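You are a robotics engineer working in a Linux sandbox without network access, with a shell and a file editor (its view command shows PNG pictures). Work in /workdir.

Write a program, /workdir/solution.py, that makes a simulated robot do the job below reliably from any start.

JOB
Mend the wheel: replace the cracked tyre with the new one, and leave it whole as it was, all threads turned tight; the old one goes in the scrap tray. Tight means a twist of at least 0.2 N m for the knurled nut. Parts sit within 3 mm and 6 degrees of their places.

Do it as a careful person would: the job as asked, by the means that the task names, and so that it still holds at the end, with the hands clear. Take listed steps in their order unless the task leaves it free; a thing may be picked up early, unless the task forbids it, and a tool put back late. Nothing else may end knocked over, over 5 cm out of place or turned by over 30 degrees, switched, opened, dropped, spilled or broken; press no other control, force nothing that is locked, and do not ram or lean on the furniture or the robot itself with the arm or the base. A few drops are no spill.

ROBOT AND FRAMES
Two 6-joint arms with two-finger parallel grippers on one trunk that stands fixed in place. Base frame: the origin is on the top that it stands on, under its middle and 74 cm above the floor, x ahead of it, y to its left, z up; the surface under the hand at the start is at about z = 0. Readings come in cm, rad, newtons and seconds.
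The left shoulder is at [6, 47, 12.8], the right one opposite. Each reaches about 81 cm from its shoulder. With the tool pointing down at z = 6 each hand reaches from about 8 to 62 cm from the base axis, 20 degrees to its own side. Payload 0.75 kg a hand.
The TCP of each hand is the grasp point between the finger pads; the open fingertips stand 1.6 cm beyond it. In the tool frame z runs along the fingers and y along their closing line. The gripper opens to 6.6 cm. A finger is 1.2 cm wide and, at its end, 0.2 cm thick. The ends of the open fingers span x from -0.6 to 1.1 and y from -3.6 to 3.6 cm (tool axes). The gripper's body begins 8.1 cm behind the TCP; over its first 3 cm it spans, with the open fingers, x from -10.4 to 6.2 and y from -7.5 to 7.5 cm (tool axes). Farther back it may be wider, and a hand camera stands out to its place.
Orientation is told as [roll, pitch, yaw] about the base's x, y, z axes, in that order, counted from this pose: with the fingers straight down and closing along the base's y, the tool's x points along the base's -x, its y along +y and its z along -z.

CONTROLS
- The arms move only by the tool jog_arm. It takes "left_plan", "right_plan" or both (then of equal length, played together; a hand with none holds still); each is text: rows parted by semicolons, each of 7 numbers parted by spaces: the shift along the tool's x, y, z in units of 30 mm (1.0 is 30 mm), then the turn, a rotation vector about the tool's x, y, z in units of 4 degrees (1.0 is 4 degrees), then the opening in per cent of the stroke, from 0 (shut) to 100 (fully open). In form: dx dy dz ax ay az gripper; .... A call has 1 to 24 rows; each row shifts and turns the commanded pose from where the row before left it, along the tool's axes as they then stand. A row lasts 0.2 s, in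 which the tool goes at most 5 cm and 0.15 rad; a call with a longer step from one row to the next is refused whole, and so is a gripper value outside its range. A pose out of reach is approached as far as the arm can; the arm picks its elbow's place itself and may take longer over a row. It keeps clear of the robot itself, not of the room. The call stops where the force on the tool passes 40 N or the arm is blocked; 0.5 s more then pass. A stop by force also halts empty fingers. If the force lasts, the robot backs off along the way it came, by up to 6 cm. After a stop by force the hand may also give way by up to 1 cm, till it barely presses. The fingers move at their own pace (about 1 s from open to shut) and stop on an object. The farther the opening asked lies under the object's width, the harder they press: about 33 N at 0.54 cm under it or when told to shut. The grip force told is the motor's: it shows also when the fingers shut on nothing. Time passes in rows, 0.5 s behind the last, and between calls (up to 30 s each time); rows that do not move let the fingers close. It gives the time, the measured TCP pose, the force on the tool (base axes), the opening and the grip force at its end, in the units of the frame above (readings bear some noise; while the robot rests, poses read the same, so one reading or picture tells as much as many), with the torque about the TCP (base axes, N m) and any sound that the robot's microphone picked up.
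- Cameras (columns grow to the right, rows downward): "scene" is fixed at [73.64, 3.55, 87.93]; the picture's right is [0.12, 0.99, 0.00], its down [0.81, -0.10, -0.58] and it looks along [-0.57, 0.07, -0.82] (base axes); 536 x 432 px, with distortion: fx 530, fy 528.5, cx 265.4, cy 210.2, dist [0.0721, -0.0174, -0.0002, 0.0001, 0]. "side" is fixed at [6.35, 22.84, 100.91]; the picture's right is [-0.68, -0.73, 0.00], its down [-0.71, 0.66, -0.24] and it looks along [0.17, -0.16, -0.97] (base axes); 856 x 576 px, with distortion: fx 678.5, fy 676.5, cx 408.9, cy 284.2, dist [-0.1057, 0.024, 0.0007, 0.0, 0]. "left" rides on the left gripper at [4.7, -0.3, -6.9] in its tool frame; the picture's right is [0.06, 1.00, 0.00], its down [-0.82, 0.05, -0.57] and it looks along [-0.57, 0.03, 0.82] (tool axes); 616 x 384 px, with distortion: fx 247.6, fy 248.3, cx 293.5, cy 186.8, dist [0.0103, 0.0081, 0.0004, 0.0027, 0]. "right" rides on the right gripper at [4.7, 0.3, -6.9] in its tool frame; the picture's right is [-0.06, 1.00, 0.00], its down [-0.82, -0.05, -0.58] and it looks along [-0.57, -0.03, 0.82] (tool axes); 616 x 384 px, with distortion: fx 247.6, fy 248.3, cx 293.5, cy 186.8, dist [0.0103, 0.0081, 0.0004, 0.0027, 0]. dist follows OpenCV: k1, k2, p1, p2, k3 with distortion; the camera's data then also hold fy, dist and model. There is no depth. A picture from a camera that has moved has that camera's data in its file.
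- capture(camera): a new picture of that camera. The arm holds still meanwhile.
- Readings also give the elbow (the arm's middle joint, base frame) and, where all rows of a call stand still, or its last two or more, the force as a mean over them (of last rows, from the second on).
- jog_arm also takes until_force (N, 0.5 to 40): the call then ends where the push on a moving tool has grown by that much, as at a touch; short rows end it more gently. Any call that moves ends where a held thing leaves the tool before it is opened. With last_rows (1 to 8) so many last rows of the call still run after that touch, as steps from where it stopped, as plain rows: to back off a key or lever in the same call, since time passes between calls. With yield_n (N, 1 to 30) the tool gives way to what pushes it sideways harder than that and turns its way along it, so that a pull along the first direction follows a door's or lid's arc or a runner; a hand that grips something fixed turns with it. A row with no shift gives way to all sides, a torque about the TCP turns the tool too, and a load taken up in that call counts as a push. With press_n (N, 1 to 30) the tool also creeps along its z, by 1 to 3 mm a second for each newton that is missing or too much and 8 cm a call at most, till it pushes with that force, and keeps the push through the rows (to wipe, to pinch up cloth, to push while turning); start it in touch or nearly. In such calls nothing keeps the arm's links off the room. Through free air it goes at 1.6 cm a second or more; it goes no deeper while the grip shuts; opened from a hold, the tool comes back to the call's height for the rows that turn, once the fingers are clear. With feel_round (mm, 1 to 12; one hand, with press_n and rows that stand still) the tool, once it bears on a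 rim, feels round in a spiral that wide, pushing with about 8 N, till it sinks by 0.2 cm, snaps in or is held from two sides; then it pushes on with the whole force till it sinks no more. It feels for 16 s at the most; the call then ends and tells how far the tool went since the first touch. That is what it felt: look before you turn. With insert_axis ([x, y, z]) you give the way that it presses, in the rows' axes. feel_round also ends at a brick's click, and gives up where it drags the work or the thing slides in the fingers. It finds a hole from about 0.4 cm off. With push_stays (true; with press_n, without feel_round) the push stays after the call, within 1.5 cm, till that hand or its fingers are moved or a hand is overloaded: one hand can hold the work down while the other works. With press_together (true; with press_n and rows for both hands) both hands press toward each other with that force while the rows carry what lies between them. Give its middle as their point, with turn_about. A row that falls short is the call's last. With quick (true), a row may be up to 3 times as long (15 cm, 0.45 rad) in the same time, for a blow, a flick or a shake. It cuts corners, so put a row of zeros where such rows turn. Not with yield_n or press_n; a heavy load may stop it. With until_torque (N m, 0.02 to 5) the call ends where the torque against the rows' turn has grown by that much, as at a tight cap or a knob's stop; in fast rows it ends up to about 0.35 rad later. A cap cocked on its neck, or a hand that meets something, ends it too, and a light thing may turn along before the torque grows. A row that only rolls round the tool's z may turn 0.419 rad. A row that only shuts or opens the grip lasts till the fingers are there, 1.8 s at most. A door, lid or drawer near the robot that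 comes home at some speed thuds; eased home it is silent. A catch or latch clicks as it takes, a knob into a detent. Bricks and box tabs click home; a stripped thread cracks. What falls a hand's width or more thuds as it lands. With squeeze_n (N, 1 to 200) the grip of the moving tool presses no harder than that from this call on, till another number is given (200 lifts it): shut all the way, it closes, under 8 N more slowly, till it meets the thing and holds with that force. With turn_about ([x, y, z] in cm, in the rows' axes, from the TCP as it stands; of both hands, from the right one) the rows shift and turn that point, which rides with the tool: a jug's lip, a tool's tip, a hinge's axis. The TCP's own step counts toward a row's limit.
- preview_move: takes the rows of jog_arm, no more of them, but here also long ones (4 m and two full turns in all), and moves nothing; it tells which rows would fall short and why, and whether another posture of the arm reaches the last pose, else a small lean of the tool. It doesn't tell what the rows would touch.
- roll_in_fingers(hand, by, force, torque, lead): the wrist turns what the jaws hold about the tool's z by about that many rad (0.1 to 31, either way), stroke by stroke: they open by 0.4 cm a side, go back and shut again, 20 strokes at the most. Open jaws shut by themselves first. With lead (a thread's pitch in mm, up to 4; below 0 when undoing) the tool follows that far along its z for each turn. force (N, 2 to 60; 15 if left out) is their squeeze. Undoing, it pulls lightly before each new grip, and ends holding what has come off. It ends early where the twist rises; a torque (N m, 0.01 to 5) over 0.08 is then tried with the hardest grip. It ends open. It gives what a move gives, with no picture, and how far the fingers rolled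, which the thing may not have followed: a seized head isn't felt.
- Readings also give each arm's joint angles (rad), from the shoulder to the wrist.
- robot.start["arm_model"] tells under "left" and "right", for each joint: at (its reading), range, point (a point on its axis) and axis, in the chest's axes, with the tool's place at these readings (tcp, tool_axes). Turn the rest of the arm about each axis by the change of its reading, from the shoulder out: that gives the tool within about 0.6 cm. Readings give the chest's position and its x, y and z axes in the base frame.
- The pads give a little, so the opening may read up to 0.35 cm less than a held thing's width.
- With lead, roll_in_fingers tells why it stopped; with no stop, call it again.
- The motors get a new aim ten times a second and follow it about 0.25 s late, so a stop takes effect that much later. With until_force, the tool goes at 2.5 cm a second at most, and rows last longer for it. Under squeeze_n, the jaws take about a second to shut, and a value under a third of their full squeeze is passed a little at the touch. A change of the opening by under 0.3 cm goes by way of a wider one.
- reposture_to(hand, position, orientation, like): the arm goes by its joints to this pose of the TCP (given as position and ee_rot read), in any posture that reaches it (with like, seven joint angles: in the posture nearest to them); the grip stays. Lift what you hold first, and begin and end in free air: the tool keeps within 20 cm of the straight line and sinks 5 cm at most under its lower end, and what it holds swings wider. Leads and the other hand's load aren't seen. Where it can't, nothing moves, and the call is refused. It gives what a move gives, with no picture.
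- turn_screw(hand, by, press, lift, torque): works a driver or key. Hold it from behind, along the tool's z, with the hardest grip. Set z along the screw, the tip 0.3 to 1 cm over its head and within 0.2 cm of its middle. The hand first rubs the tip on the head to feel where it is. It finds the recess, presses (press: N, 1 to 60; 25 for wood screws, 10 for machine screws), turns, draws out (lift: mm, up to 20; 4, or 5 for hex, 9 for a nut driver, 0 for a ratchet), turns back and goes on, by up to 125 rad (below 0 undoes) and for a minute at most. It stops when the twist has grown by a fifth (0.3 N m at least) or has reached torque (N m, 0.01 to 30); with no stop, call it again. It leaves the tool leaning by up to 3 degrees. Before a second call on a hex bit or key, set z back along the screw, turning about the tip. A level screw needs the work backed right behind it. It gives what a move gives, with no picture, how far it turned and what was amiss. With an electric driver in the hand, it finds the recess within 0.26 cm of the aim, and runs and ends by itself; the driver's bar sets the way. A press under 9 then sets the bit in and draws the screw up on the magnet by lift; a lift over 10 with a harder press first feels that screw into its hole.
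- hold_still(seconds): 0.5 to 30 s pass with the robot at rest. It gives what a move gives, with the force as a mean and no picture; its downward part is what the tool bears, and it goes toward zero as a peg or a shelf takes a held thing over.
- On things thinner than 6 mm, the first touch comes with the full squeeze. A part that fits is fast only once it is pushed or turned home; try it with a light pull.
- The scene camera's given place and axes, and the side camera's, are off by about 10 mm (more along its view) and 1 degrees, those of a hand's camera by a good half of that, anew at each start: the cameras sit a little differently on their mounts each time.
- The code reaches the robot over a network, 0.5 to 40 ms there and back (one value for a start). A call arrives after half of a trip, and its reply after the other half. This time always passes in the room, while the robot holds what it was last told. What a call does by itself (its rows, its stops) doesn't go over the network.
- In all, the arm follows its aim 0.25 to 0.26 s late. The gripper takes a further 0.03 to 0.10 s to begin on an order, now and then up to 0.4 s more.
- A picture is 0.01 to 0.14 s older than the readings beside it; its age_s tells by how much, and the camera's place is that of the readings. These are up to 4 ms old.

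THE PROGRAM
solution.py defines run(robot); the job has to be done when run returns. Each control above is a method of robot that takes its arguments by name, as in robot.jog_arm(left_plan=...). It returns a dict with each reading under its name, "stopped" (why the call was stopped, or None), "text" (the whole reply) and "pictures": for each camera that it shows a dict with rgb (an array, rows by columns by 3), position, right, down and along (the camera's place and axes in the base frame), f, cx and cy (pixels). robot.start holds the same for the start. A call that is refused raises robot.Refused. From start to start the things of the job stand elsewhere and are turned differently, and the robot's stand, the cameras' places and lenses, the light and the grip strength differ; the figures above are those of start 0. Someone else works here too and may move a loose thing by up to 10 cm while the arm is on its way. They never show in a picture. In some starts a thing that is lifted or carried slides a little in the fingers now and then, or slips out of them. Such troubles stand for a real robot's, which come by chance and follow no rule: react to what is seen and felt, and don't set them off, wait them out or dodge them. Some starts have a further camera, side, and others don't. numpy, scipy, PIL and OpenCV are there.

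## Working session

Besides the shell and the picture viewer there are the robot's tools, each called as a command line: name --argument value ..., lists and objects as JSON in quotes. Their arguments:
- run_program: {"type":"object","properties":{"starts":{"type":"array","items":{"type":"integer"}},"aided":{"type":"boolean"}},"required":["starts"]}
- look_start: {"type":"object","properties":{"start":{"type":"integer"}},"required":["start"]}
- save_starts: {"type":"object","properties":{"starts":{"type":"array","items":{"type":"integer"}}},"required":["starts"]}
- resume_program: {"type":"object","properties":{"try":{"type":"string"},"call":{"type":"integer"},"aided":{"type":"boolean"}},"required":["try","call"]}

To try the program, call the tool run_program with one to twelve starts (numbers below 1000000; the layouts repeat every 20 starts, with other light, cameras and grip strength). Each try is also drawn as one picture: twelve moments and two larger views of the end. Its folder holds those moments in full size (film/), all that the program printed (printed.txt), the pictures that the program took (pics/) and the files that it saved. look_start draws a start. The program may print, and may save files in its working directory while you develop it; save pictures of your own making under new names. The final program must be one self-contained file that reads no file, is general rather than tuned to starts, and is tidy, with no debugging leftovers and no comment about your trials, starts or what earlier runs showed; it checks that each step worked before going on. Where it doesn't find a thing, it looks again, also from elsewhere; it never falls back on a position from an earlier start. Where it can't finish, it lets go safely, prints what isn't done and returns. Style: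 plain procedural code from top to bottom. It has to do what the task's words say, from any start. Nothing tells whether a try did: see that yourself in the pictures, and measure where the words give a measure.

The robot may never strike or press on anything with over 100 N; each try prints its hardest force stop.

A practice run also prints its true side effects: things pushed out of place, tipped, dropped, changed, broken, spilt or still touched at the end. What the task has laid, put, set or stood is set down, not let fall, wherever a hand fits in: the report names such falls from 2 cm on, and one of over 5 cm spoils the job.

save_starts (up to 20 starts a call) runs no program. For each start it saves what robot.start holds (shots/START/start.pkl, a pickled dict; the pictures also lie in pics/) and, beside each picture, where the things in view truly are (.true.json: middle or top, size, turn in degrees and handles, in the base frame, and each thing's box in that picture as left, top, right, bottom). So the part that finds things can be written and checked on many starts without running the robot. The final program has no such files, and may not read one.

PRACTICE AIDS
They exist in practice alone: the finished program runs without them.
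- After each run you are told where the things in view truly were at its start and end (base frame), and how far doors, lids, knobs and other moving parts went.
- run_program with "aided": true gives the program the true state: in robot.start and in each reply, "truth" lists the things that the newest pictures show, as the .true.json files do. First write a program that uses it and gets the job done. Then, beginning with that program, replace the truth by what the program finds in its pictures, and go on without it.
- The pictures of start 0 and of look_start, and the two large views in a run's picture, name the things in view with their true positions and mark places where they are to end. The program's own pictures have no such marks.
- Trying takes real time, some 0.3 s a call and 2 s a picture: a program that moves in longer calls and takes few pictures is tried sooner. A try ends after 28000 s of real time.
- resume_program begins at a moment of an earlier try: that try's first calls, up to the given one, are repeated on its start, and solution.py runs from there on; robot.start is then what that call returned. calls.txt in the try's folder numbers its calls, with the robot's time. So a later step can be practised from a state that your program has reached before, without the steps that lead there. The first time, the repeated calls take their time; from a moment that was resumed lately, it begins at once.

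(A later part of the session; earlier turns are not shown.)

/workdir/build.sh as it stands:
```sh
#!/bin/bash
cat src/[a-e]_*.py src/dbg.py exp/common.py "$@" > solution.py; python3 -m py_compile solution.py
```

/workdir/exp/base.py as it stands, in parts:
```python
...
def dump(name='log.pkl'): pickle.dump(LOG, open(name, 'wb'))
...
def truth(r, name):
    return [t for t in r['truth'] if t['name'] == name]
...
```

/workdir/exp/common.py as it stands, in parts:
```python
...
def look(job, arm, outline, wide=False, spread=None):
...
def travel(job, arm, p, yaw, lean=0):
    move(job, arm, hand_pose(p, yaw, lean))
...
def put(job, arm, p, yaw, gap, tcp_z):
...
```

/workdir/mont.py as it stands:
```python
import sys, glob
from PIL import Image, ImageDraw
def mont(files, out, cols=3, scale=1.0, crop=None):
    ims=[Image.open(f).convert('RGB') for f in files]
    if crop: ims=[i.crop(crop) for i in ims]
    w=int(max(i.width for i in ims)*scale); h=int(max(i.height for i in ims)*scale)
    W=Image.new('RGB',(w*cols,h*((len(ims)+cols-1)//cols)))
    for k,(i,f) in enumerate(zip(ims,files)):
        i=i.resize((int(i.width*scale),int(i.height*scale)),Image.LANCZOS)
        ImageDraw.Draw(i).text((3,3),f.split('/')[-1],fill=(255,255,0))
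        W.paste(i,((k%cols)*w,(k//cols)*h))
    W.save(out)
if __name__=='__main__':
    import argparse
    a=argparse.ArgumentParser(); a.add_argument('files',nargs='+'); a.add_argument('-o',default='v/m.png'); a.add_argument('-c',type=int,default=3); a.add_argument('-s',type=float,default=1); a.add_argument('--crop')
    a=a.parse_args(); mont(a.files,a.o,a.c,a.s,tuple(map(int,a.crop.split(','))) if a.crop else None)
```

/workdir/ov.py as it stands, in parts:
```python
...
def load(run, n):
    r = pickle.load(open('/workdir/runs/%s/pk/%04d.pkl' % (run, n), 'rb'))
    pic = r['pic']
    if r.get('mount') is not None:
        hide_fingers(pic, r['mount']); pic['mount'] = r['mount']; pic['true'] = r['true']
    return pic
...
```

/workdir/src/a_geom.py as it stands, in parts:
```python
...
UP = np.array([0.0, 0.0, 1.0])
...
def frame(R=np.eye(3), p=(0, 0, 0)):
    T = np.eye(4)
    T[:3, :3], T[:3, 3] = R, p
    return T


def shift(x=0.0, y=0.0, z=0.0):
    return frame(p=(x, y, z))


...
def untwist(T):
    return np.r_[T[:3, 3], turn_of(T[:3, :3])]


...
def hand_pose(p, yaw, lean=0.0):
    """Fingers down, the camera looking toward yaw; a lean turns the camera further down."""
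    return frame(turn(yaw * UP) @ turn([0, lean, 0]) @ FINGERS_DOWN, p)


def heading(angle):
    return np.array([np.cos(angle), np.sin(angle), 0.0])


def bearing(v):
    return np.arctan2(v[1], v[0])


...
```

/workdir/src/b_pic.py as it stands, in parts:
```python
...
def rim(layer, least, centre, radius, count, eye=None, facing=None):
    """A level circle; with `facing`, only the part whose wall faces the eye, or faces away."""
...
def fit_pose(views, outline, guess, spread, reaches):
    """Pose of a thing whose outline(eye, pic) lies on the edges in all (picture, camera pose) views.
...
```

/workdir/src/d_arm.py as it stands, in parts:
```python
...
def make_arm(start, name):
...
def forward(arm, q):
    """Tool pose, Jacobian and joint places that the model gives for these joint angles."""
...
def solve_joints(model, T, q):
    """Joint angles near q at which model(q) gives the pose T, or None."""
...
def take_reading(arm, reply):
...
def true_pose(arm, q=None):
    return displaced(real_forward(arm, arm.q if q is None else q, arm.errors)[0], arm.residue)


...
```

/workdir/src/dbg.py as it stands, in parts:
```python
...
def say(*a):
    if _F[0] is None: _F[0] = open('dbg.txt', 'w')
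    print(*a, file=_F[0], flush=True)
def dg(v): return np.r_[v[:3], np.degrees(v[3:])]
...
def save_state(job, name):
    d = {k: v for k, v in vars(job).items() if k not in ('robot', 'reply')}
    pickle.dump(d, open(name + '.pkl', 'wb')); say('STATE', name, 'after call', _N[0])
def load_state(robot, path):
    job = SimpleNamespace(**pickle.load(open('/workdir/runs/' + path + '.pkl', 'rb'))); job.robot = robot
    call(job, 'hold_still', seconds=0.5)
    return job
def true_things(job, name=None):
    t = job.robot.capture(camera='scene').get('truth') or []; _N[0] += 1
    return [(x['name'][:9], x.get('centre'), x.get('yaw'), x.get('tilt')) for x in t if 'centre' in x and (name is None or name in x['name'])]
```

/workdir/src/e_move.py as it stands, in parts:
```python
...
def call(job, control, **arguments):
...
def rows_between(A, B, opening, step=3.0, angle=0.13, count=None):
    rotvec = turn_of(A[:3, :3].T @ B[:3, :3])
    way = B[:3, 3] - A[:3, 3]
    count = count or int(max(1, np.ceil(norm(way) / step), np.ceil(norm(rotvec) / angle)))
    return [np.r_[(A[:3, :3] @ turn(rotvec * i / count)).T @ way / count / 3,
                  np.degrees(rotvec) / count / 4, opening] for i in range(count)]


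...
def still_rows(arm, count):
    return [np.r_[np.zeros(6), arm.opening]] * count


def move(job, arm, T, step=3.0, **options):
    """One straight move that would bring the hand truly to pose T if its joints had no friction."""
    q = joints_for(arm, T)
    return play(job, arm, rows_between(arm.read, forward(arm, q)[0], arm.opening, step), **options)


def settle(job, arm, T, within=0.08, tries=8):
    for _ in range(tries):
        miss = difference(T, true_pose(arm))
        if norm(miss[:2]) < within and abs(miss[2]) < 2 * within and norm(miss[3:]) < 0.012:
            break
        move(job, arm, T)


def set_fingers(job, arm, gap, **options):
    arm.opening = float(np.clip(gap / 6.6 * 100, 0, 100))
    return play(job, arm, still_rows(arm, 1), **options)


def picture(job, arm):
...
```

View /workdir/v/m.png

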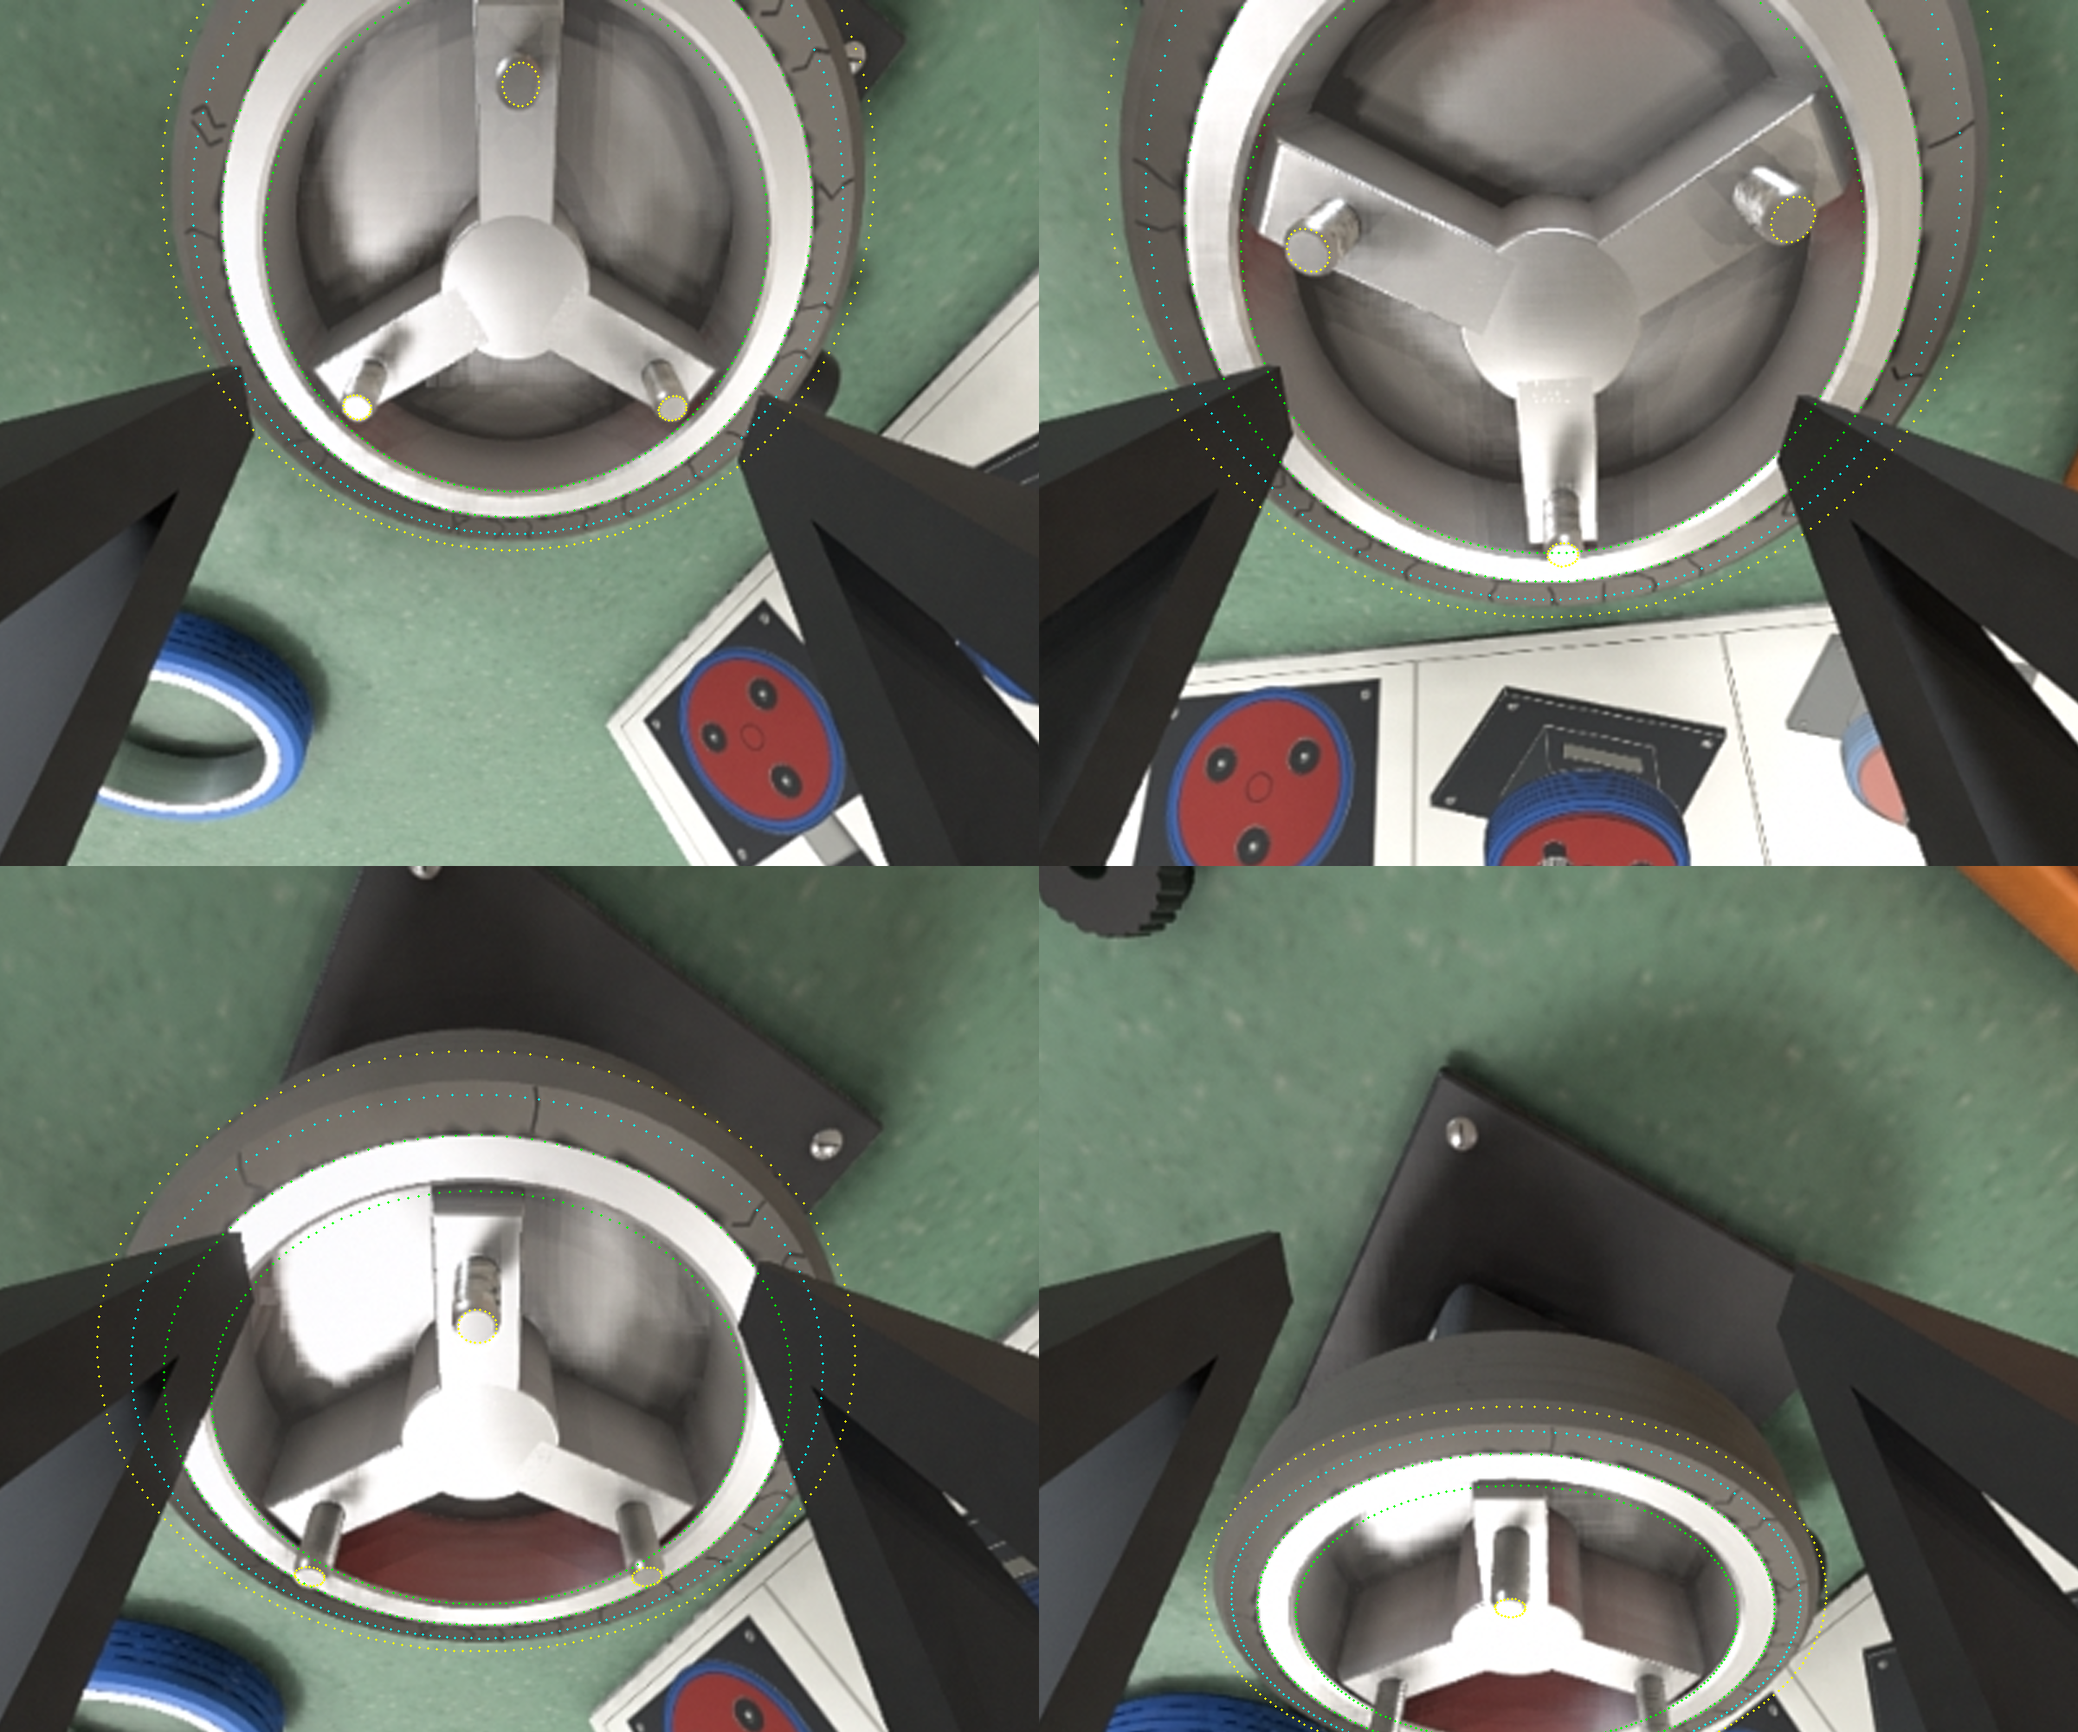

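```bash
cd /workdir && cat >> exp/common.py <<'EOF'
def rise(job, arm, z, **kw):
    T = true_pose(arm); goal = shift(z=z - T[2, 3]) @ T
    for _ in range(4):
        if true_pose(arm)[2, 3] > z - .4: break
        r = move(job, arm, goal, **kw)
        if r['stopped']: break
def old_outline(eye, pic): return [rim('light', 20, [0, 0, 8.8], 6.4, 160)]
def tyre_outline(eye, pic): return [rim('not blue', 20, [0, 0, 3.0], 6.4, 160), rim('blue', 20, [0, 0, 2.6], 7.6, 160, eye, False)]
EOF
cat > exp/e8.py <<'EOF'

def run(robot):
    job = load_state(robot, '010_start7/open')
    W = job.wheel[:3, 3]
    arm = job.arms['left']
    a = np.radians(60); yaw = a - np.pi / 2
    g = W + 6.6 * heading(a)
    arm.opening = 3.8 / 6.6 * 100
    travel(job, arm, g + 15 * UP, yaw); settle(job, arm, hand_pose(g + 12 * UP, yaw), .15, 4)
    look(job, arm, old_outline)
    settle(job, arm, hand_pose(g + 7.9 * UP, yaw), .1, 6)
    picture(job, arm)
    set_fingers(job, arm, 0, squeeze_n=200)
    picture(job, arm)
    rise(job, arm, 10, step=.3, until_force=20)
    picture(job, arm); say(true_things(job, 'crack'))
    rise(job, arm, 14.5, step=.3, until_force=20)
    picture(job, arm); say(true_things(job, 'crack'))
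    call(job, 'hold_still', seconds=1)
    put(job, arm, job.truth['scrap'] * [1, 1, 0] + 6.6 * heading(a), yaw, 3.4, 2.5)
    say(true_things(job, 'crack'), true_things(job, 'tray'))
    arm.opening = 100
    yaw = bearing(W - arm.shoulder)
    for d, z, lean, dy in ((0, 17, 0, 0), (-5, 14, 0, 0), (-11, 10, 0, 0), (-13, 7, -.5, 0)):
        travel(job, arm, W + d * heading(yaw) + z * UP, yaw + dy, lean)
        picture(job, arm)
    travel(job, arm, W - 15 * heading(yaw) + 15 * UP, yaw)
    save_state(job, 'hub')
    left = arm
    arm = job.arms['right']
    c = job.truth['new tyre'] * [1, 1, 0]
    a = np.radians(300); yaw = a + np.pi / 2
    arm.opening = 3.8 / 6.6 * 100
    travel(job, arm, c + 14 * UP, yaw)
    tyre = frame(p=c)
    for p in (c + 14 * UP, c + 6.6 * heading(a) + 7 * UP):
        settle(job, arm, hand_pose(p, yaw), .3, 3)
        pic = picture(job, arm)
        fit = fit_pose([(pic, pic['pose'])], tyre_outline, tyre, [1, 1, 1, .02, .02, .02], (20, 12, 6, 3, 2, 2))
        tyre = fit.pose; say('tyre', fit.hits, fit.share, dg(untwist(tyre)))
    g = tyre[:3, 3] + 6.6 * heading(a)
    settle(job, arm, hand_pose(g + 2.1 * UP, yaw), .1, 6)
    picture(job, arm)
    set_fingers(job, arm, 0, squeeze_n=200)
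    picture(job, arm)
    rise(job, arm, 15)
    picture(job, arm); say(true_things(job, 'new'))
    travel(job, arm, W + 6.6 * heading(a) + 15 * UP, yaw)
    settle(job, arm, hand_pose(W + 6.6 * heading(a) + 14 * UP, yaw), .1, 5)
    picture(job, arm); picture(job, left); say(true_things(job, 'new'))
    save_state(job, 'over')
EOF
./build.sh exp/e8.py
```

```text
(no output)
```

resume_program --try "010_start7" --call 234 --aided true

```text
start 7: the program ran to its end; ended at 383 s after 63 calls; force stops 1, the hardest at 40 N; side effects: wh tyre is still touched; picture: runs/011_start7/film.png
truly, at the start (base frame, cm): new tyre middle [23.5, -26.5, 1.5], turned 144.0 degrees; clamp plate middle [26.5, 5.5, 9.9], turned -90.0 degrees; knurled nut middle [30.5, 5.5, 10.7], turned -90.0 degrees; knurled nut middle [24.5, 9.0, 10.7], turned -90.0 degrees; knurled nut middle [24.5, 2.0, 10.7], turned -90.0 degrees; cracked tyre middle [26.5, 5.5, 7.3], turned -90.0 degrees; scrap top [29.0, 33.5, 0.4], turned -90.0 degrees; scrap tray middle [29.0, 33.5, 1.5], turned -90.0 degrees; leaflet middle [53.3, 6.0, 13.3], turned -86.0 degrees
truly, at the end (base frame, cm): new tyre middle [26.7, 5.4, 13.6], turned 146.0 degrees; clamp plate middle [0.0, 26.0, 1.1], turned -84.0 degrees; knurled nut middle [7.9, 18.8, 1.4], turned -62.0 degrees; knurled nut middle [11.7, 15.6, 1.4], turned -61.0 degrees; knurled nut middle [11.7, 21.5, 1.4], turned -49.0 degrees; cracked tyre middle [28.9, 33.7, 1.9], turned -94.0 degrees; scrap top [29.1, 33.4, 0.4], turned -90.0 degrees; scrap tray middle [29.1, 33.4, 1.5], turned -90.0 degrees; leaflet middle [53.3, 6.0, 13.3], turned -86.0 degrees
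```

```bash
cd /workdir && cut -c1-230 runs/011_start7/dbg.txt; tail -1 runs/011_start7/calls.txt; python3 mont.py $(ls runs/011_start7/pics/*{left,right}.png | sort | tail -21) -c 3 -s 1
```

```text
#1 t=334.9 hold l [21.49 15.79 16.72] yaw -63.9 lean [-0.15  0.2 ] F [ 1.  -1.  -2.5] Tz -0.01 gap 6.6 0.1 {'seconds': 0.5}  
#2 t=336.4 jog_ l [29.8  11.38 15.71] yaw -30.2 lean [ 0.32 -0.83] F [-2.8  3.6 -1.2] Tz -0.04 gap 3.79 0.0   
#3 t=337.4 jog_ l [30.06 10.94 12.44] yaw -29.6 lean [ 0.33 -0.72] F [-0.2 -0.3  1.9] Tz 0.04 gap 3.79 0.1   
#4 t=338.1 jog_ l [29.86 11.12 11.99] yaw -29.7 lean [-0.07 -0.03] F [0.4 0.3 0.8] Tz 0.0 gap 3.79 0.1   
#5 picture left
   look 47 1.00 [-0.07  0.02 -0.03 -0.03 -0.04 -0.  ]
#6 t=339.1 jog_ l [29.76 11.29  7.9 ] yaw -30.1 lean [-0.09  0.27] F [ 0.5 -0.4  1.7] Tz -0.01 gap 3.79 0.0   
#7 picture left
#8 t=340.2 jog_ l [29.78 11.22  7.8 ] yaw -29.4 lean [0.17 0.28] F [0.5 0.2 6.5] Tz 0.17 gap 1.89 33.4 {'squeeze_n': 200}  
#9 picture left
#10 t=342.4 jog_ l [29.76 11.26  8.52] yaw -28.4 lean [-0.34  1.04] F [  5.2  -7.1 -11.4] Tz 0.39 gap 1.87 32.6 {'until_force': 20}  
#11 t=343.9 jog_ l [29.77 11.16  9.06] yaw -28.3 lean [-0.58  1.26] F [  6.6 -12.6 -15.5] Tz 0.41 gap 1.92 33.2 {'until_force': 20}  
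#12 t=345.2 jog_ l [29.73 11.13  9.3 ] yaw -28.3 lean [-0.49  1.21] F [ 10.9 -19.6 -18.7] Tz 0.68 gap 1.94 33.4 {'until_force': 20}  
#13 t=346.4 jog_ l [29.73 11.13  9.32] yaw -28.5 lean [-0.53  1.1 ] F [ 13.1 -22.8 -19.1] Tz 0.8 gap 1.94 33.3 {'until_force': 20}  
#14 picture left
[('cracked t', [26.5, 5.4, 8.2], -90.0, 7)]
#16 t=347.8 jog_ l [29.75 11.13  9.46] yaw -28.1 lean [-0.31  1.25] F [ 0.1 -0.9 -3.6] Tz 0.14 gap 1.94 32.7 {'until_force': 20} stopped in row 5 (left hand): the force on the tool passed its limit at 40 N (the readings are from a
#17 picture left
[('cracked t', [26.5, 5.4, 8.3], -90.0, 8)]
#19 t=349.4 hold l [29.76 11.13  9.44] yaw -28.0 lean [-0.32  1.25] F [ 0.7 -0.4 -3.3] Tz 0.17 gap 1.94 33.0 {'seconds': 1}  stops so far: 1, the hardest at 40 N
#20 t=350.5 jog_ l [29.63 11.28 15.58] yaw -28.7 lean [-1.35  2.41] F [-0.2 -0.9 -6.1] Tz 0.03 gap 1.94 33.6   stops so far: 1, the hardest at 40 N
#21 t=353.1 jog_ l [32.37 38.86 17.42] yaw -29.9 lean [ 0.34 -1.46] F [ 4.8 -1.7 -0.7] Tz -0.03 gap 1.94 33.0   stops so far: 1, the hardest at 40 N
#22 t=354.6 jog_ l [32.42 39.24  4.98] yaw -29.8 lean [ 0.58 -0.52] F [ 0.4  0.  -1.7] Tz -0.01 gap 1.94 32.9   stops so far: 1, the hardest at 40 N
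#23 t=355.4 jog_ l [32.36 39.24  3.47] yaw -30.2 lean [ 0.24 -0.14] F [0.1 0.6 0.6] Tz -0.04 gap 1.86 33.5   stops so far: 1, the hardest at 40 N
#24 picture left
#25 t=357.9 jog_ l [32.39 39.22  2.67] yaw -30.0 lean [ 0.56 -0.21] F [-0.8  0.3  3.8] Tz -0.04 gap 1.88 33.1 {'until_force': 4} stopped in row 10 (left hand): the force on the tool changed by as much as was asked; the commanded p
#26 picture left
#27 t=358.8 jog_ l [32.15 39.29  2.66] yaw -30.0 lean [-0.2  -0.05] F [-1.9 -0.6  0.1] Tz 0.0 gap 3.38 0.0   stops so far: 1, the hardest at 40 N
#28 t=359.7 jog_ l [32.01 39.28  7.04] yaw -30.0 lean [-0.97  0.19] F [ 1.   0.6 -3.4] Tz 0.0 gap 3.38 0.1   stops so far: 1, the hardest at 40 N
#29 picture left
#30 t=361.1 jog_ l [32.03 39.09 16.92] yaw -30.2 lean [0.15 0.07] F [ 0.3 -1.3 -2.4] Tz 0.0 gap 3.38 0.1   stops so far: 1, the hardest at 40 N
#31 picture left
[('cracked t', [28.9, 33.7, 1.9], -94.0, 0)] [('scrap tra', [29.1, 33.4, 1.5], -90.0, 0)]
#34 t=364.1 jog_ l [26.99  5.81 17.06] yaw -63.2 lean [0.81 0.41] F [-2.   5.2 -2.1] Tz -0.01 gap 6.59 0.2   stops so far: 1, the hardest at 40 N
#35 picture left
#36 t=365.0 jog_ l [24.52  9.6  13.61] yaw -63.9 lean [-0.03  0.7 ] F [ 2.3 -5.1  0.4] Tz 0.0 gap 6.59 0.0   stops so far: 1, the hardest at 40 N
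#37 picture left
#38 t=366.2 jog_ l [21.65 15.23 10.22] yaw -64.1 lean [0.18 0.16] F [ 1.8 -3.4 -0.5] Tz -0.01 gap 6.59 0.1   stops so far: 1, the hardest at 40 N
#39 picture left
#40 t=367.6 jog_ l [20.61 17.31  7.07] yaw -63.9 lean [ 12.29 -24.82] F [ 1.  -2.9 -1.5] Tz -0.03 gap 6.59 0.0   stops so far: 1, the hardest at 40 N
#41 picture left
#42 t=368.9 jog_ l [19.63 19.2  15.03] yaw -63.6 lean [-0.14 -1.04] F [-1.8  2.9 -1.3] Tz -0.01 gap 6.59 0.1   stops so far: 1, the hardest at 40 N
STATE hub after call 42
#43 t=370.2 jog_ r [ 23.67 -26.33  14.54] yaw 30.0 lean [0.24 0.32] F [-0.4  0.1  2.4] Tz -0.02 gap 3.8 0.1   stops so far: 1, the hardest at 40 N
#44 picture right
tyre 191 0.9502487562189055 [ 23.72 -26.49  -0.    -0.07   0.19   0.  ]
#45 t=371.6 jog_ r [ 26.78 -32.22   6.92] yaw 29.8 lean [0.09 0.13] F [0.5 0.9 1.6] Tz 0.02 gap 3.8 0.1   stops so far: 1, the hardest at 40 N
#46 picture right
tyre 97 0.8738738738738738 [ 23.88 -26.45  -0.01   0.68   0.11  -0.  ]
#47 t=372.6 jog_ r [ 27.14 -32.17   2.01] yaw 30.3 lean [-0.17  0.  ] F [0.7 0.3 1.4] Tz -0.03 gap 3.8 0.0   stops so far: 1, the hardest at 40 N
#48 picture right
#49 t=373.7 jog_ r [ 27.08 -32.24   1.85] yaw 29.7 lean [-0.13 -0.07] F [2.  1.7 5. ] Tz -0.12 gap 1.89 32.7 {'squeeze_n': 200}  stops so far: 1, the hardest at 40 N
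#50 picture right
#51 t=375.2 jog_ r [ 26.82 -32.47  14.14] yaw 30.2 lean [-1.25 -1.1 ] F [ 0.2  0.5 -5.7] Tz -0.03 gap 1.87 33.0   stops so far: 1, the hardest at 40 N
#52 t=376.0 jog_ r [ 27.08 -32.3   15.07] yaw 29.9 lean [-0.3  -0.46] F [ 0.2  0.5 -6.6] Tz 0.06 gap 1.87 32.7   stops so far: 1, the hardest at 40 N
#53 picture right
[('new tyre', [23.4, -26.7, 14.7], 146.0, 1)]
#55 t=378.9 jog_ r [30.13 -0.17 15.82] yaw 29.8 lean [0.62 0.08] F [-2.2 -5.3 -4.7] Tz 0.01 gap 1.87 33.4   stops so far: 1, the hardest at 40 N
#56 t=379.7 jog_ r [29.99 -0.06 14.13] yaw 29.9 lean [ 0.55 -0.16] F [ 1.5  2.4 -0.8] Tz -0.02 gap 1.87 32.8   stops so far: 1, the hardest at 40 N
#57 t=380.6 jog_ r [29.71 -0.22 13.15] yaw 29.9 lean [-0.21 -0.67] F [ 3.7  6.8 -1.9] Tz -0.01 gap 1.87 32.6   stops so far: 1, the hardest at 40 N
#58 t=381.3 jog_ r [29.57 -0.33 13.12] yaw 30.3 lean [-0.62 -0.86] F [-1.  -1.2 -4.7] Tz 0.0 gap 1.87 33.0   stops so far: 1, the hardest at 40 N
#59 t=382.1 jog_ r [29.89 -0.15 13.91] yaw 30.0 lean [-0.32 -0.02] F [ 1.   0.7 -5.4] Tz 0.0 gap 1.87 32.8   stops so far: 1, the hardest at 40 N
#60 t=382.8 jog_ r [30.02 -0.2  14.  ] yaw 30.0 lean [-0.08 -0.08] F [ 4.1  7.3 -3.4] Tz 0.01 gap 1.87 32.7   stops so far: 1, the hardest at 40 N
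#61 picture right
#62 picture left
[('new tyre', [26.7, 5.4, 13.6], 146.0, 1)]
STATE over after call 63
297 382.9 s capture
```

View /workdir/v/m.png

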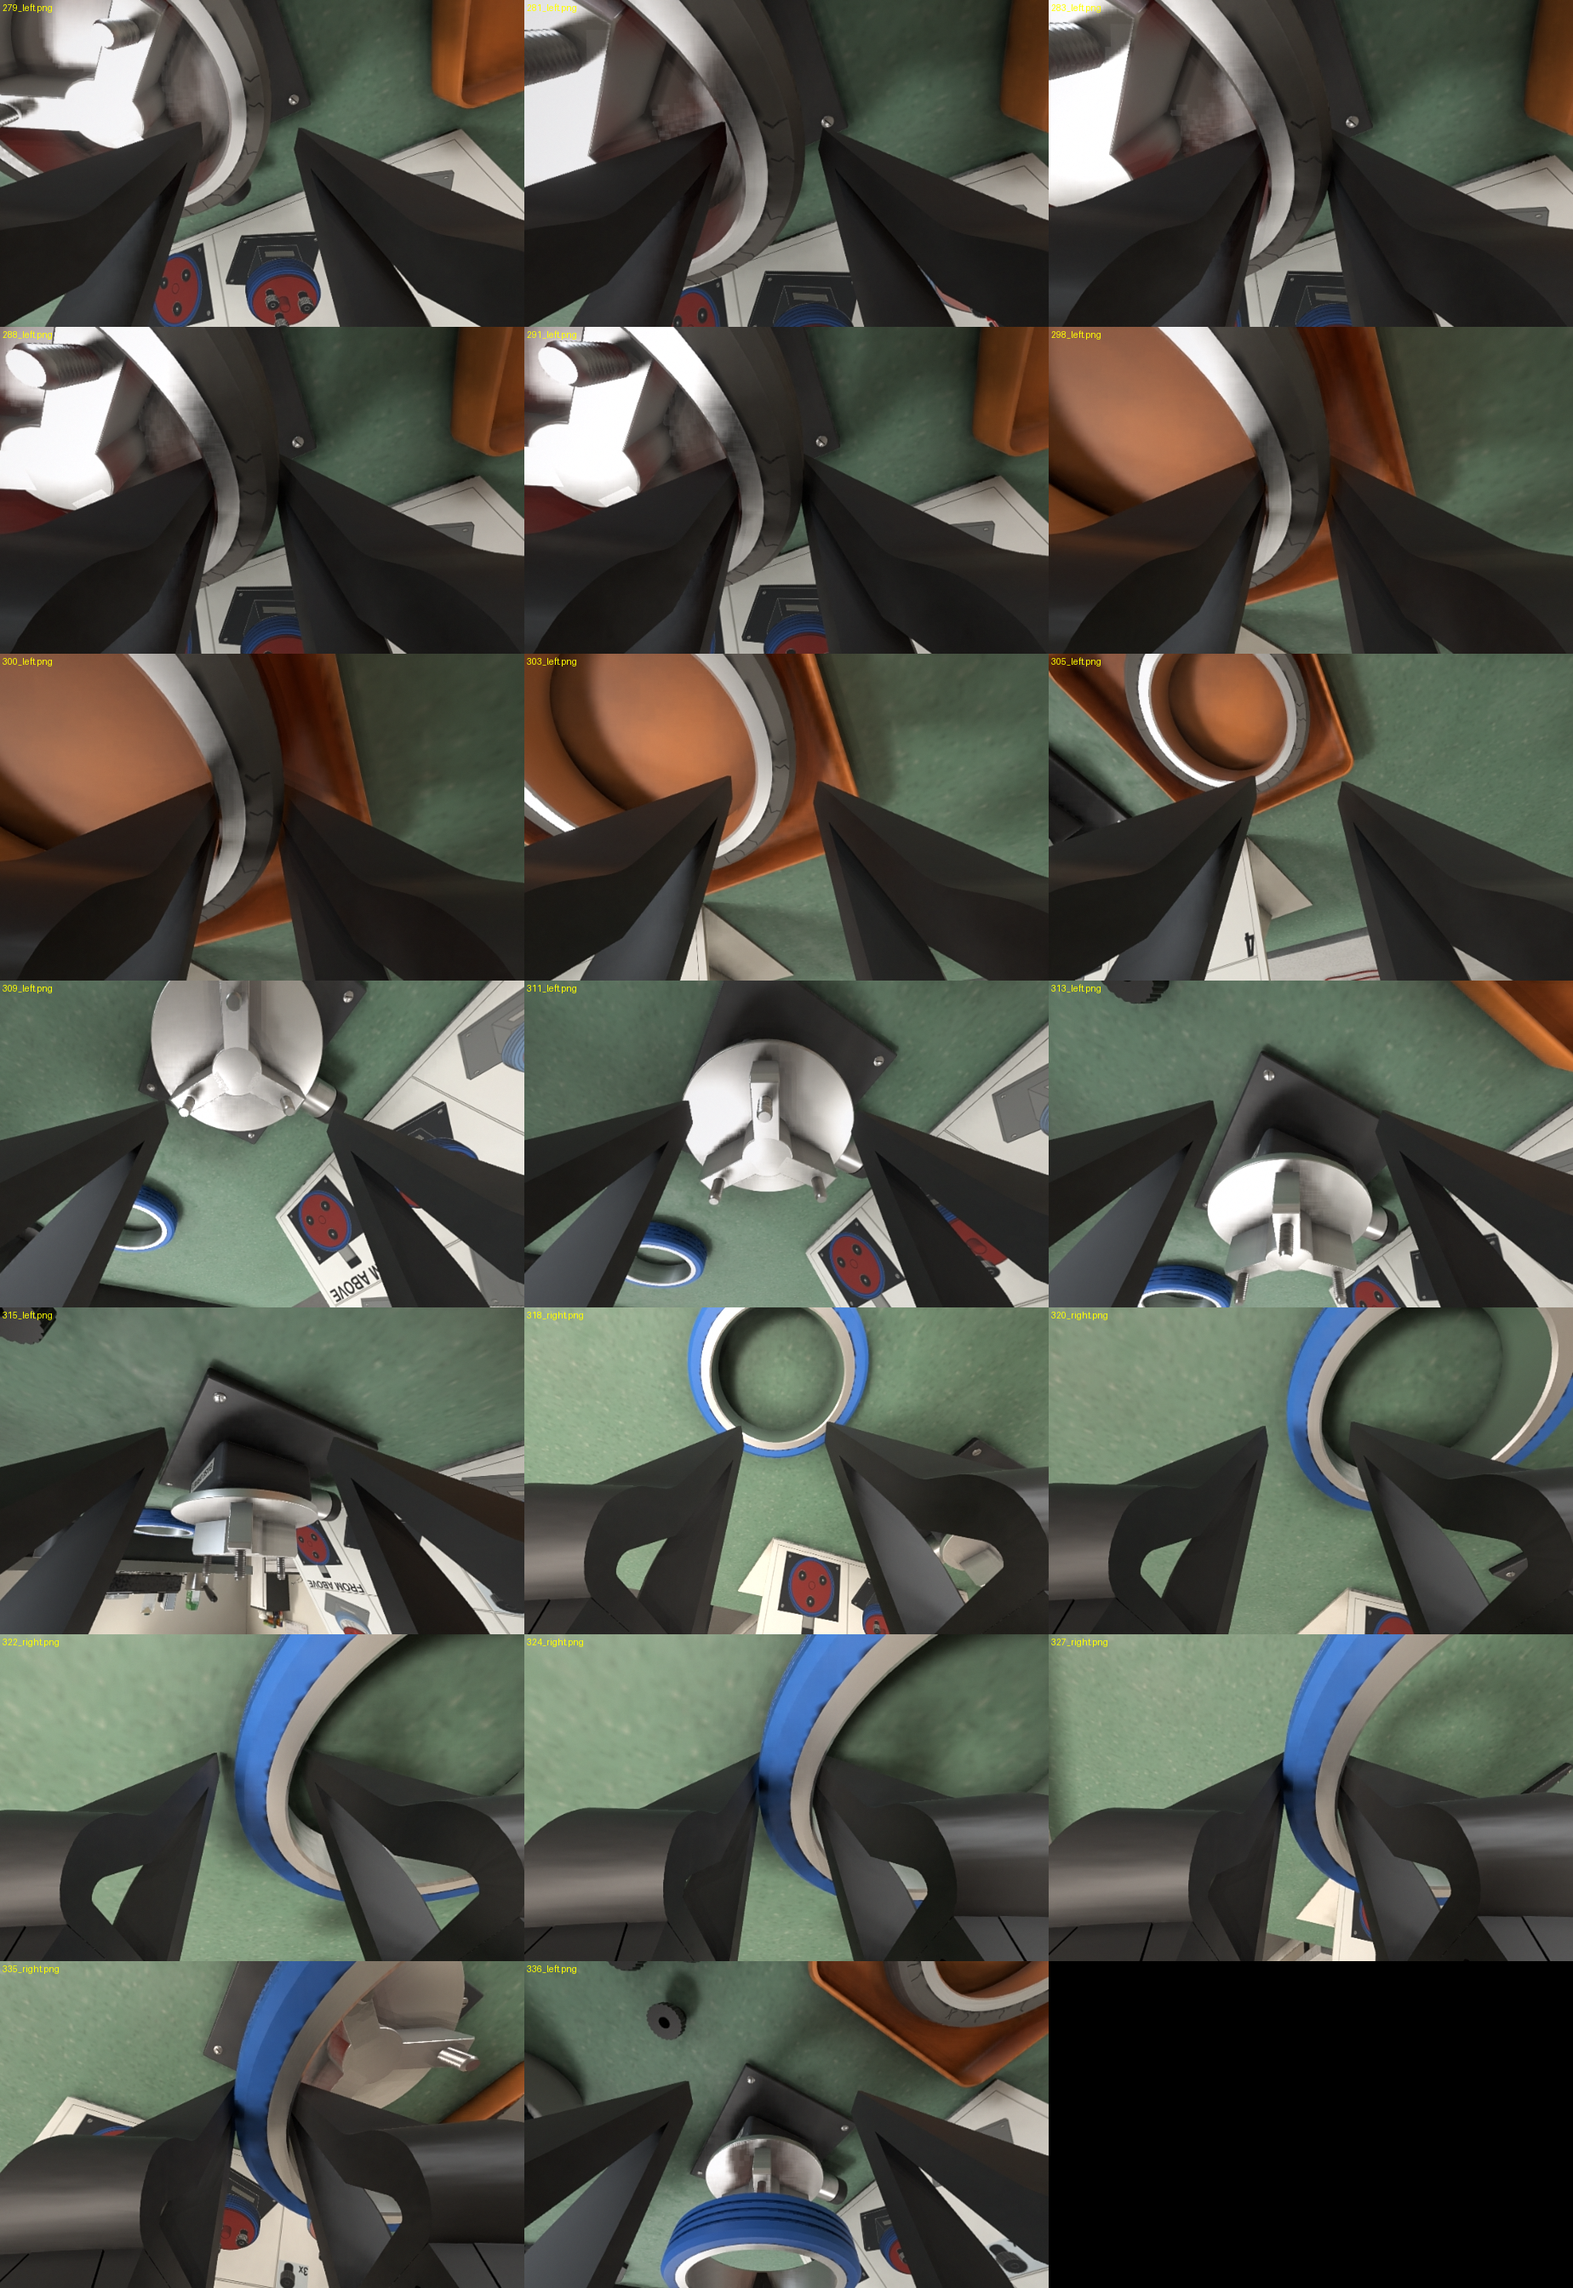

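```bash
cd /workdir && cat exp/base.py | head -80; cat a7.py | head -60; grep -n "stopped in" runs/011_start7/dbg.txt | cut -c150-900; python3 - <<'EOF'
import pickle
L=pickle.load(open('/workdir/runs/004_start7/log.pkl','rb'))
print(type(L),len(L)); 
x=L[3] if isinstance(L,list) else L
print(x.keys() if hasattr(x,'keys') else [type(y) for y in x])
EOF
```

```text
import numpy as np, cv2, pickle, time, os, sys
from scipy.spatial.transform import Rotation as Rot
np.set_printoptions(precision=3, suppress=True, linewidth=160)
R0 = np.diag([-1.0, 1.0, -1.0])
LOG = []
CMD = {}
GRIP = {'left': 100, 'right': 100}
def rot(rpy): return Rot.from_euler('xyz', rpy).as_matrix() @ R0
def pose(r, h): return np.array(r[h + '_position'], float), rot(r[h + '_ee_rot'])
def keep(tag, r):
    LOG.append((tag, r, {k: (v[0].copy(), v[1].copy()) for k, v in CMD.items()}))
    return r
def dump(name='log.pkl'): pickle.dump(LOG, open(name, 'wb'))
def rows_to(p0, Ra, p1, Rb, g, step=2.5, astep=0.12, n=None):
    rv = Rot.from_matrix(Ra.T @ Rb).as_rotvec()
    if n is None: n = int(max(1, np.ceil(np.linalg.norm(p1 - p0) / step), np.ceil(np.linalg.norm(rv) / astep)))
    rows = []; R = Ra
    for i in range(n):
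        d = R.T @ (p1 - p0) / n
        rows.append(list(d / 3.0) + list(np.degrees(rv / n) / 4.0) + [g])
        R = R @ Rot.from_rotvec(rv / n).as_matrix()
    return rows
def text(rows): return '; '.join(' '.join('%.5f' % v for v in r) for r in rows)
def go(robot, h, p, R=None, g=None, step=2.5, tag='go', n=None, **kw):
    p0, Ra = CMD[h]
    if R is None: R = Ra
    if g is not None: GRIP[h] = g
    rows = rows_to(p0, Ra, np.array(p, float), R, GRIP[h], step, n=n)
    CMD[h] = (np.array(p, float), R)
    for i in range(0, len(rows), 24):
        r = robot.jog_arm(**{h + '_plan': text(rows[i:i + 24])}, **kw)
    keep(tag, r)
    q, Q = pose(r, h)
    print(tag, 't=%.1f' % r['clock'], 'cmd', CMD[h][0], 'err', q - CMD[h][0], 'rot', np.degrees(Rot.from_matrix(Q @ R.T).as_rotvec()), 'F', r[h + '_ft_force'], 'T', r[h + '_ft_torque'], 'gap', r[h + '_finger_gap'], r[h + '_finger_force'], r['stopped'] or '')
    return r
def init(robot):
    for h in GRIP: CMD[h] = pose(robot.start, h)
    keep('start', robot.start)
def yaw(a, tilt=0.0): return Rot.from_euler('z', a, degrees=True).as_matrix() @ Rot.from_euler('y', tilt, degrees=True).as_matrix() @ R0
def truth(r, name):
    return [t for t in r['truth'] if t['name'] == name]
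def snap(robot, h, r, tag='cap'):
    c = robot.capture(camera=h)
    d = dict(r); d['pictures'] = c['pictures']; d['truth'] = c.get('truth')
    return keep(tag, d)
import pickle,sys,numpy as np
np.set_printoptions(precision=0,suppress=True,linewidth=200)
out=pickle.load(open(sys.argv[1],'rb')); p=None
f=lambda v:' '.join('%3.0f'%x for x in v)
for tag,t,A in out:
    if p: print('%-6s'%tag,'%3.0f'%((A[0][0]-p[0][0])[5]*1e3),' || '.join('dq '+f((a[1]-b[1])*1e3)+' |e '+f((a[0]-a[1])*1e3)+(' |T '+f(a[2]*np.array([10,10,10,100,100,100])) if i==1 else '') for i,(a,b) in enumerate(zip(A,p))))
    p=A
(left hand): the force on the tool passed its limit at 40 N (the readings are from after the stop); the commanded pose is now the measured one stops so far: 1, the hardest at 40 N | stopped in row 5 (left hand): the force on the tool passed its limit at 40 N (the readings are from after the stop); the commanded pose is now the measured one
 (left hand): the force on the tool changed by as much as was asked; the commanded pose now lies on the row's line, as far along as the tool got stops so far: 1, the hardest at 40 N | stopped in row 10 (left hand): the force on the tool changed by as much as was asked; the commanded pose now lies on the row's line, as far along as the tool got
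<class 'list'> 55
[<class 'str'>, <class 'dict'>, <class 'dict'>]
```

```bash
cd /workdir && cat > exp/e9.py <<'EOF'

def run(robot):
    job = SimpleNamespace(robot=robot, arms={n: make_arm(robot.start, n) for n in ('left', 'right')})
    A = list(job.arms.values())
    for arm in A: take_reading(arm, robot.start); arm.qc = arm.q.copy()
    rng = np.random.default_rng(1); log = []
    def go(qs, tag, count=None, still=0):
        plans = {}
        n = count or max(len(rows_between(forward(a, a.qc)[0], forward(a, q)[0], 100)) for a, q in zip(A, qs))
        for a, q in zip(A, qs):
            rows = rows_between(forward(a, a.qc)[0], forward(a, q)[0], 100, count=n) + still_rows(a, still); a.qc = q.copy()
            plans[a.name + '_plan'] = "; ".join(" ".join(f"{v:.5f}" for v in row) for row in rows)
        r = call(job, 'jog_arm', **plans)
        log.append((tag, r['clock'], [(a.qc.copy(), a.q.copy(), np.r_[r[a.name + '_ft_force'], r[a.name + '_ft_torque']], forward(a, a.q)[1]) for a in A]))
    for p in ([25, 14, 20], [14, 26, 12]):
        q0 = [solve_joints(lambda q: forward(a, q), hand_pose(np.array(p) * [1, a.side, 1], -1.0 * a.side), a.q) for a in A]
        go(q0, 'big')
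        for i in range(36):
            size = (.04, .015, .006)[i % 3]
            d = rng.normal(size=6) * size
            go([(q if i % 3 == 0 else a.qc) + d * [.4, .7, .7, 1, 1, 1] for q, a in zip(q0, A)], 'rnd', count=(1, 4)[i // 3 % 2] if i % 3 else 4, still=(0, 0, 3)[i // 6 % 3])
        # slow sweeps
        for s in (1, -1, 1):
            for i in range(10):
                go([a.qc + s * .003 for a in A], 'sweep')
    pickle.dump(log, open('id.pkl', 'wb'))
EOF
./build.sh exp/e9.py
```

```text
(no output)
```

run_program --starts '[7,3,0,1]' --aided true

```text
start 7: the program ran to its end; ended at 145 s after 134 calls; force stops 0; side effects: none; picture: runs/012_start7/film.png
truly, at the start (base frame, cm): new tyre middle [23.5, -26.5, 1.5], turned 144.0 degrees; clamp plate middle [26.5, 5.5, 9.9], turned -90.0 degrees; knurled nut middle [30.5, 5.5, 10.7], turned -90.0 degrees; knurled nut middle [24.5, 9.0, 10.7], turned -90.0 degrees; knurled nut middle [24.5, 2.0, 10.7], turned -90.0 degrees; cracked tyre middle [26.5, 5.5, 7.3], turned -90.0 degrees; scrap top [29.0, 33.5, 0.4], turned -90.0 degrees; scrap tray middle [29.0, 33.5, 1.5], turned -90.0 degrees; leaflet middle [53.3, 6.0, 13.3], turned -86.0 degrees
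truly, at the end (base frame, cm): new tyre middle [23.5, -26.5, 1.5], turned 144.0 degrees; clamp plate middle [26.5, 5.5, 9.9], turned -90.0 degrees; knurled nut middle [30.5, 5.5, 10.7], turned -90.0 degrees; knurled nut middle [24.5, 9.0, 10.7], turned -90.0 degrees; knurled nut middle [24.5, 2.0, 10.7], turned -90.0 degrees; cracked tyre middle [26.5, 5.5, 7.3], turned -90.0 degrees; scrap top [29.0, 33.5, 0.4], turned -90.0 degrees; scrap tray middle [29.0, 33.5, 1.5], turned -90.0 degrees

start 3: the program ran to its end; ended at 144 s after 134 calls; force stops 0; side effects: none; picture: runs/012_start3/film.png
truly, at the start (base frame, cm): new tyre middle [11.9, -26.0, 1.5], turned -158.0 degrees; clamp plate middle [26.5, 5.5, 9.9], turned -90.0 degrees; knurled nut middle [30.5, 5.5, 10.7], turned -90.0 degrees; knurled nut middle [24.5, 9.0, 10.7], turned -90.0 degrees; knurled nut middle [24.5, 2.0, 10.7], turned -90.0 degrees; cracked tyre middle [26.5, 5.5, 7.3], turned -90.0 degrees; scrap top [29.0, 33.5, 0.4], turned -90.0 degrees; leaflet middle [53.0, -4.0, 13.3], turned -89.0 degrees; scrap tray middle [29.0, 33.5, 1.5], turned -90.0 degrees
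truly, at the end (base frame, cm): new tyre middle [11.9, -26.0, 1.5], turned -158.0 degrees; clamp plate middle [26.5, 5.5, 9.9], turned -90.0 degrees; knurled nut middle [30.5, 5.5, 10.7], turned -90.0 degrees; knurled nut middle [24.5, 9.0, 10.7], turned -90.0 degrees; knurled nut middle [24.5, 2.0, 10.7], turned -90.0 degrees; cracked tyre middle [26.5, 5.5, 7.3], turned -90.0 degrees; scrap top [29.0, 33.5, 0.4], turned -90.0 degrees; scrap tray middle [29.0, 33.5, 1.5], turned -90.0 degrees

start 0: the program ran to its end; ended at 143 s after 134 calls; force stops 0; side effects: none; picture: runs/012_start0/film.png
truly, at the start (base frame, cm): new tyre middle [27.8, -15.2, 1.5], turned -81.0 degrees; clamp plate middle [31.5, 5.5, 9.9], turned -90.0 degrees; knurled nut middle [35.5, 5.5, 10.7], turned -90.0 degrees; knurled nut middle [29.5, 9.0, 10.7], turned -90.0 degrees; knurled nut middle [29.5, 2.0, 10.7], turned -90.0 degrees; cracked tyre middle [31.5, 5.5, 7.3], turned -90.0 degrees; scrap top [34.0, 33.5, 0.4], turned -90.0 degrees; scrap tray middle [34.0, 33.5, 1.5], turned -90.0 degrees; leaflet middle [56.7, 11.2, 13.3], turned -90.0 degrees
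truly, at the end (base frame, cm): new tyre middle [27.8, -15.2, 1.5], turned -81.0 degrees; clamp plate middle [31.5, 5.5, 9.9], turned -90.0 degrees; knurled nut middle [35.5, 5.5, 10.7], turned -90.0 degrees; knurled nut middle [29.5, 9.0, 10.7], turned -90.0 degrees; knurled nut middle [29.5, 2.0, 10.7], turned -90.0 degrees; cracked tyre middle [31.5, 5.5, 7.3], turned -90.0 degrees; scrap top [34.0, 33.5, 0.4], turned -90.0 degrees; scrap tray middle [34.0, 33.5, 1.5], turned -90.0 degrees

start 1: the program ran to its end; ended at 145 s after 134 calls; force stops 0; side effects: none; picture: runs/012_start1/film.png
truly, at the start (base frame, cm): new tyre middle [20.4, -26.5, 1.5], turned 7.0 degrees; clamp plate middle [31.5, -4.5, 9.9], turned -90.0 degrees; knurled nut middle [35.5, -4.5, 10.7], turned -90.0 degrees; knurled nut middle [29.5, -1.0, 10.7], turned -90.0 degrees; knurled nut middle [29.5, -8.0, 10.7], turned -90.0 degrees; cracked tyre middle [31.5, -4.5, 7.3], turned -90.0 degrees; scrap top [34.0, 23.5, 0.4], turned -90.0 degrees; scrap tray middle [34.0, 23.5, 1.5], turned -90.0 degrees; leaflet middle [57.3, -2.2, 13.3], turned -83.0 degrees
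truly, at the end (base frame, cm): new tyre middle [20.4, -26.5, 1.5], turned 7.0 degrees; clamp plate middle [31.5, -4.5, 9.9], turned -90.0 degrees; knurled nut middle [35.5, -4.5, 10.7], turned -90.0 degrees; knurled nut middle [29.5, -1.0, 10.7], turned -90.0 degrees; knurled nut middle [29.5, -8.0, 10.7], turned -90.0 degrees; cracked tyre middle [31.5, -4.5, 7.3], turned -90.0 degrees; scrap top [34.0, 23.5, 0.4], turned -90.0 degrees; scrap tray middle [34.0, 23.5, 1.5], turned -90.0 degrees
```

```bash
cd /workdir; ls runs
```

```text
002_start0
003_start0
004_start0
004_start1
004_start18
004_start4
004_start7
004_start9
005_start7
006_start7
007_start3
007_start7
008_start7
009_start7
010_start7
011_start7
012_start0
012_start1
012_start3
012_start7
```

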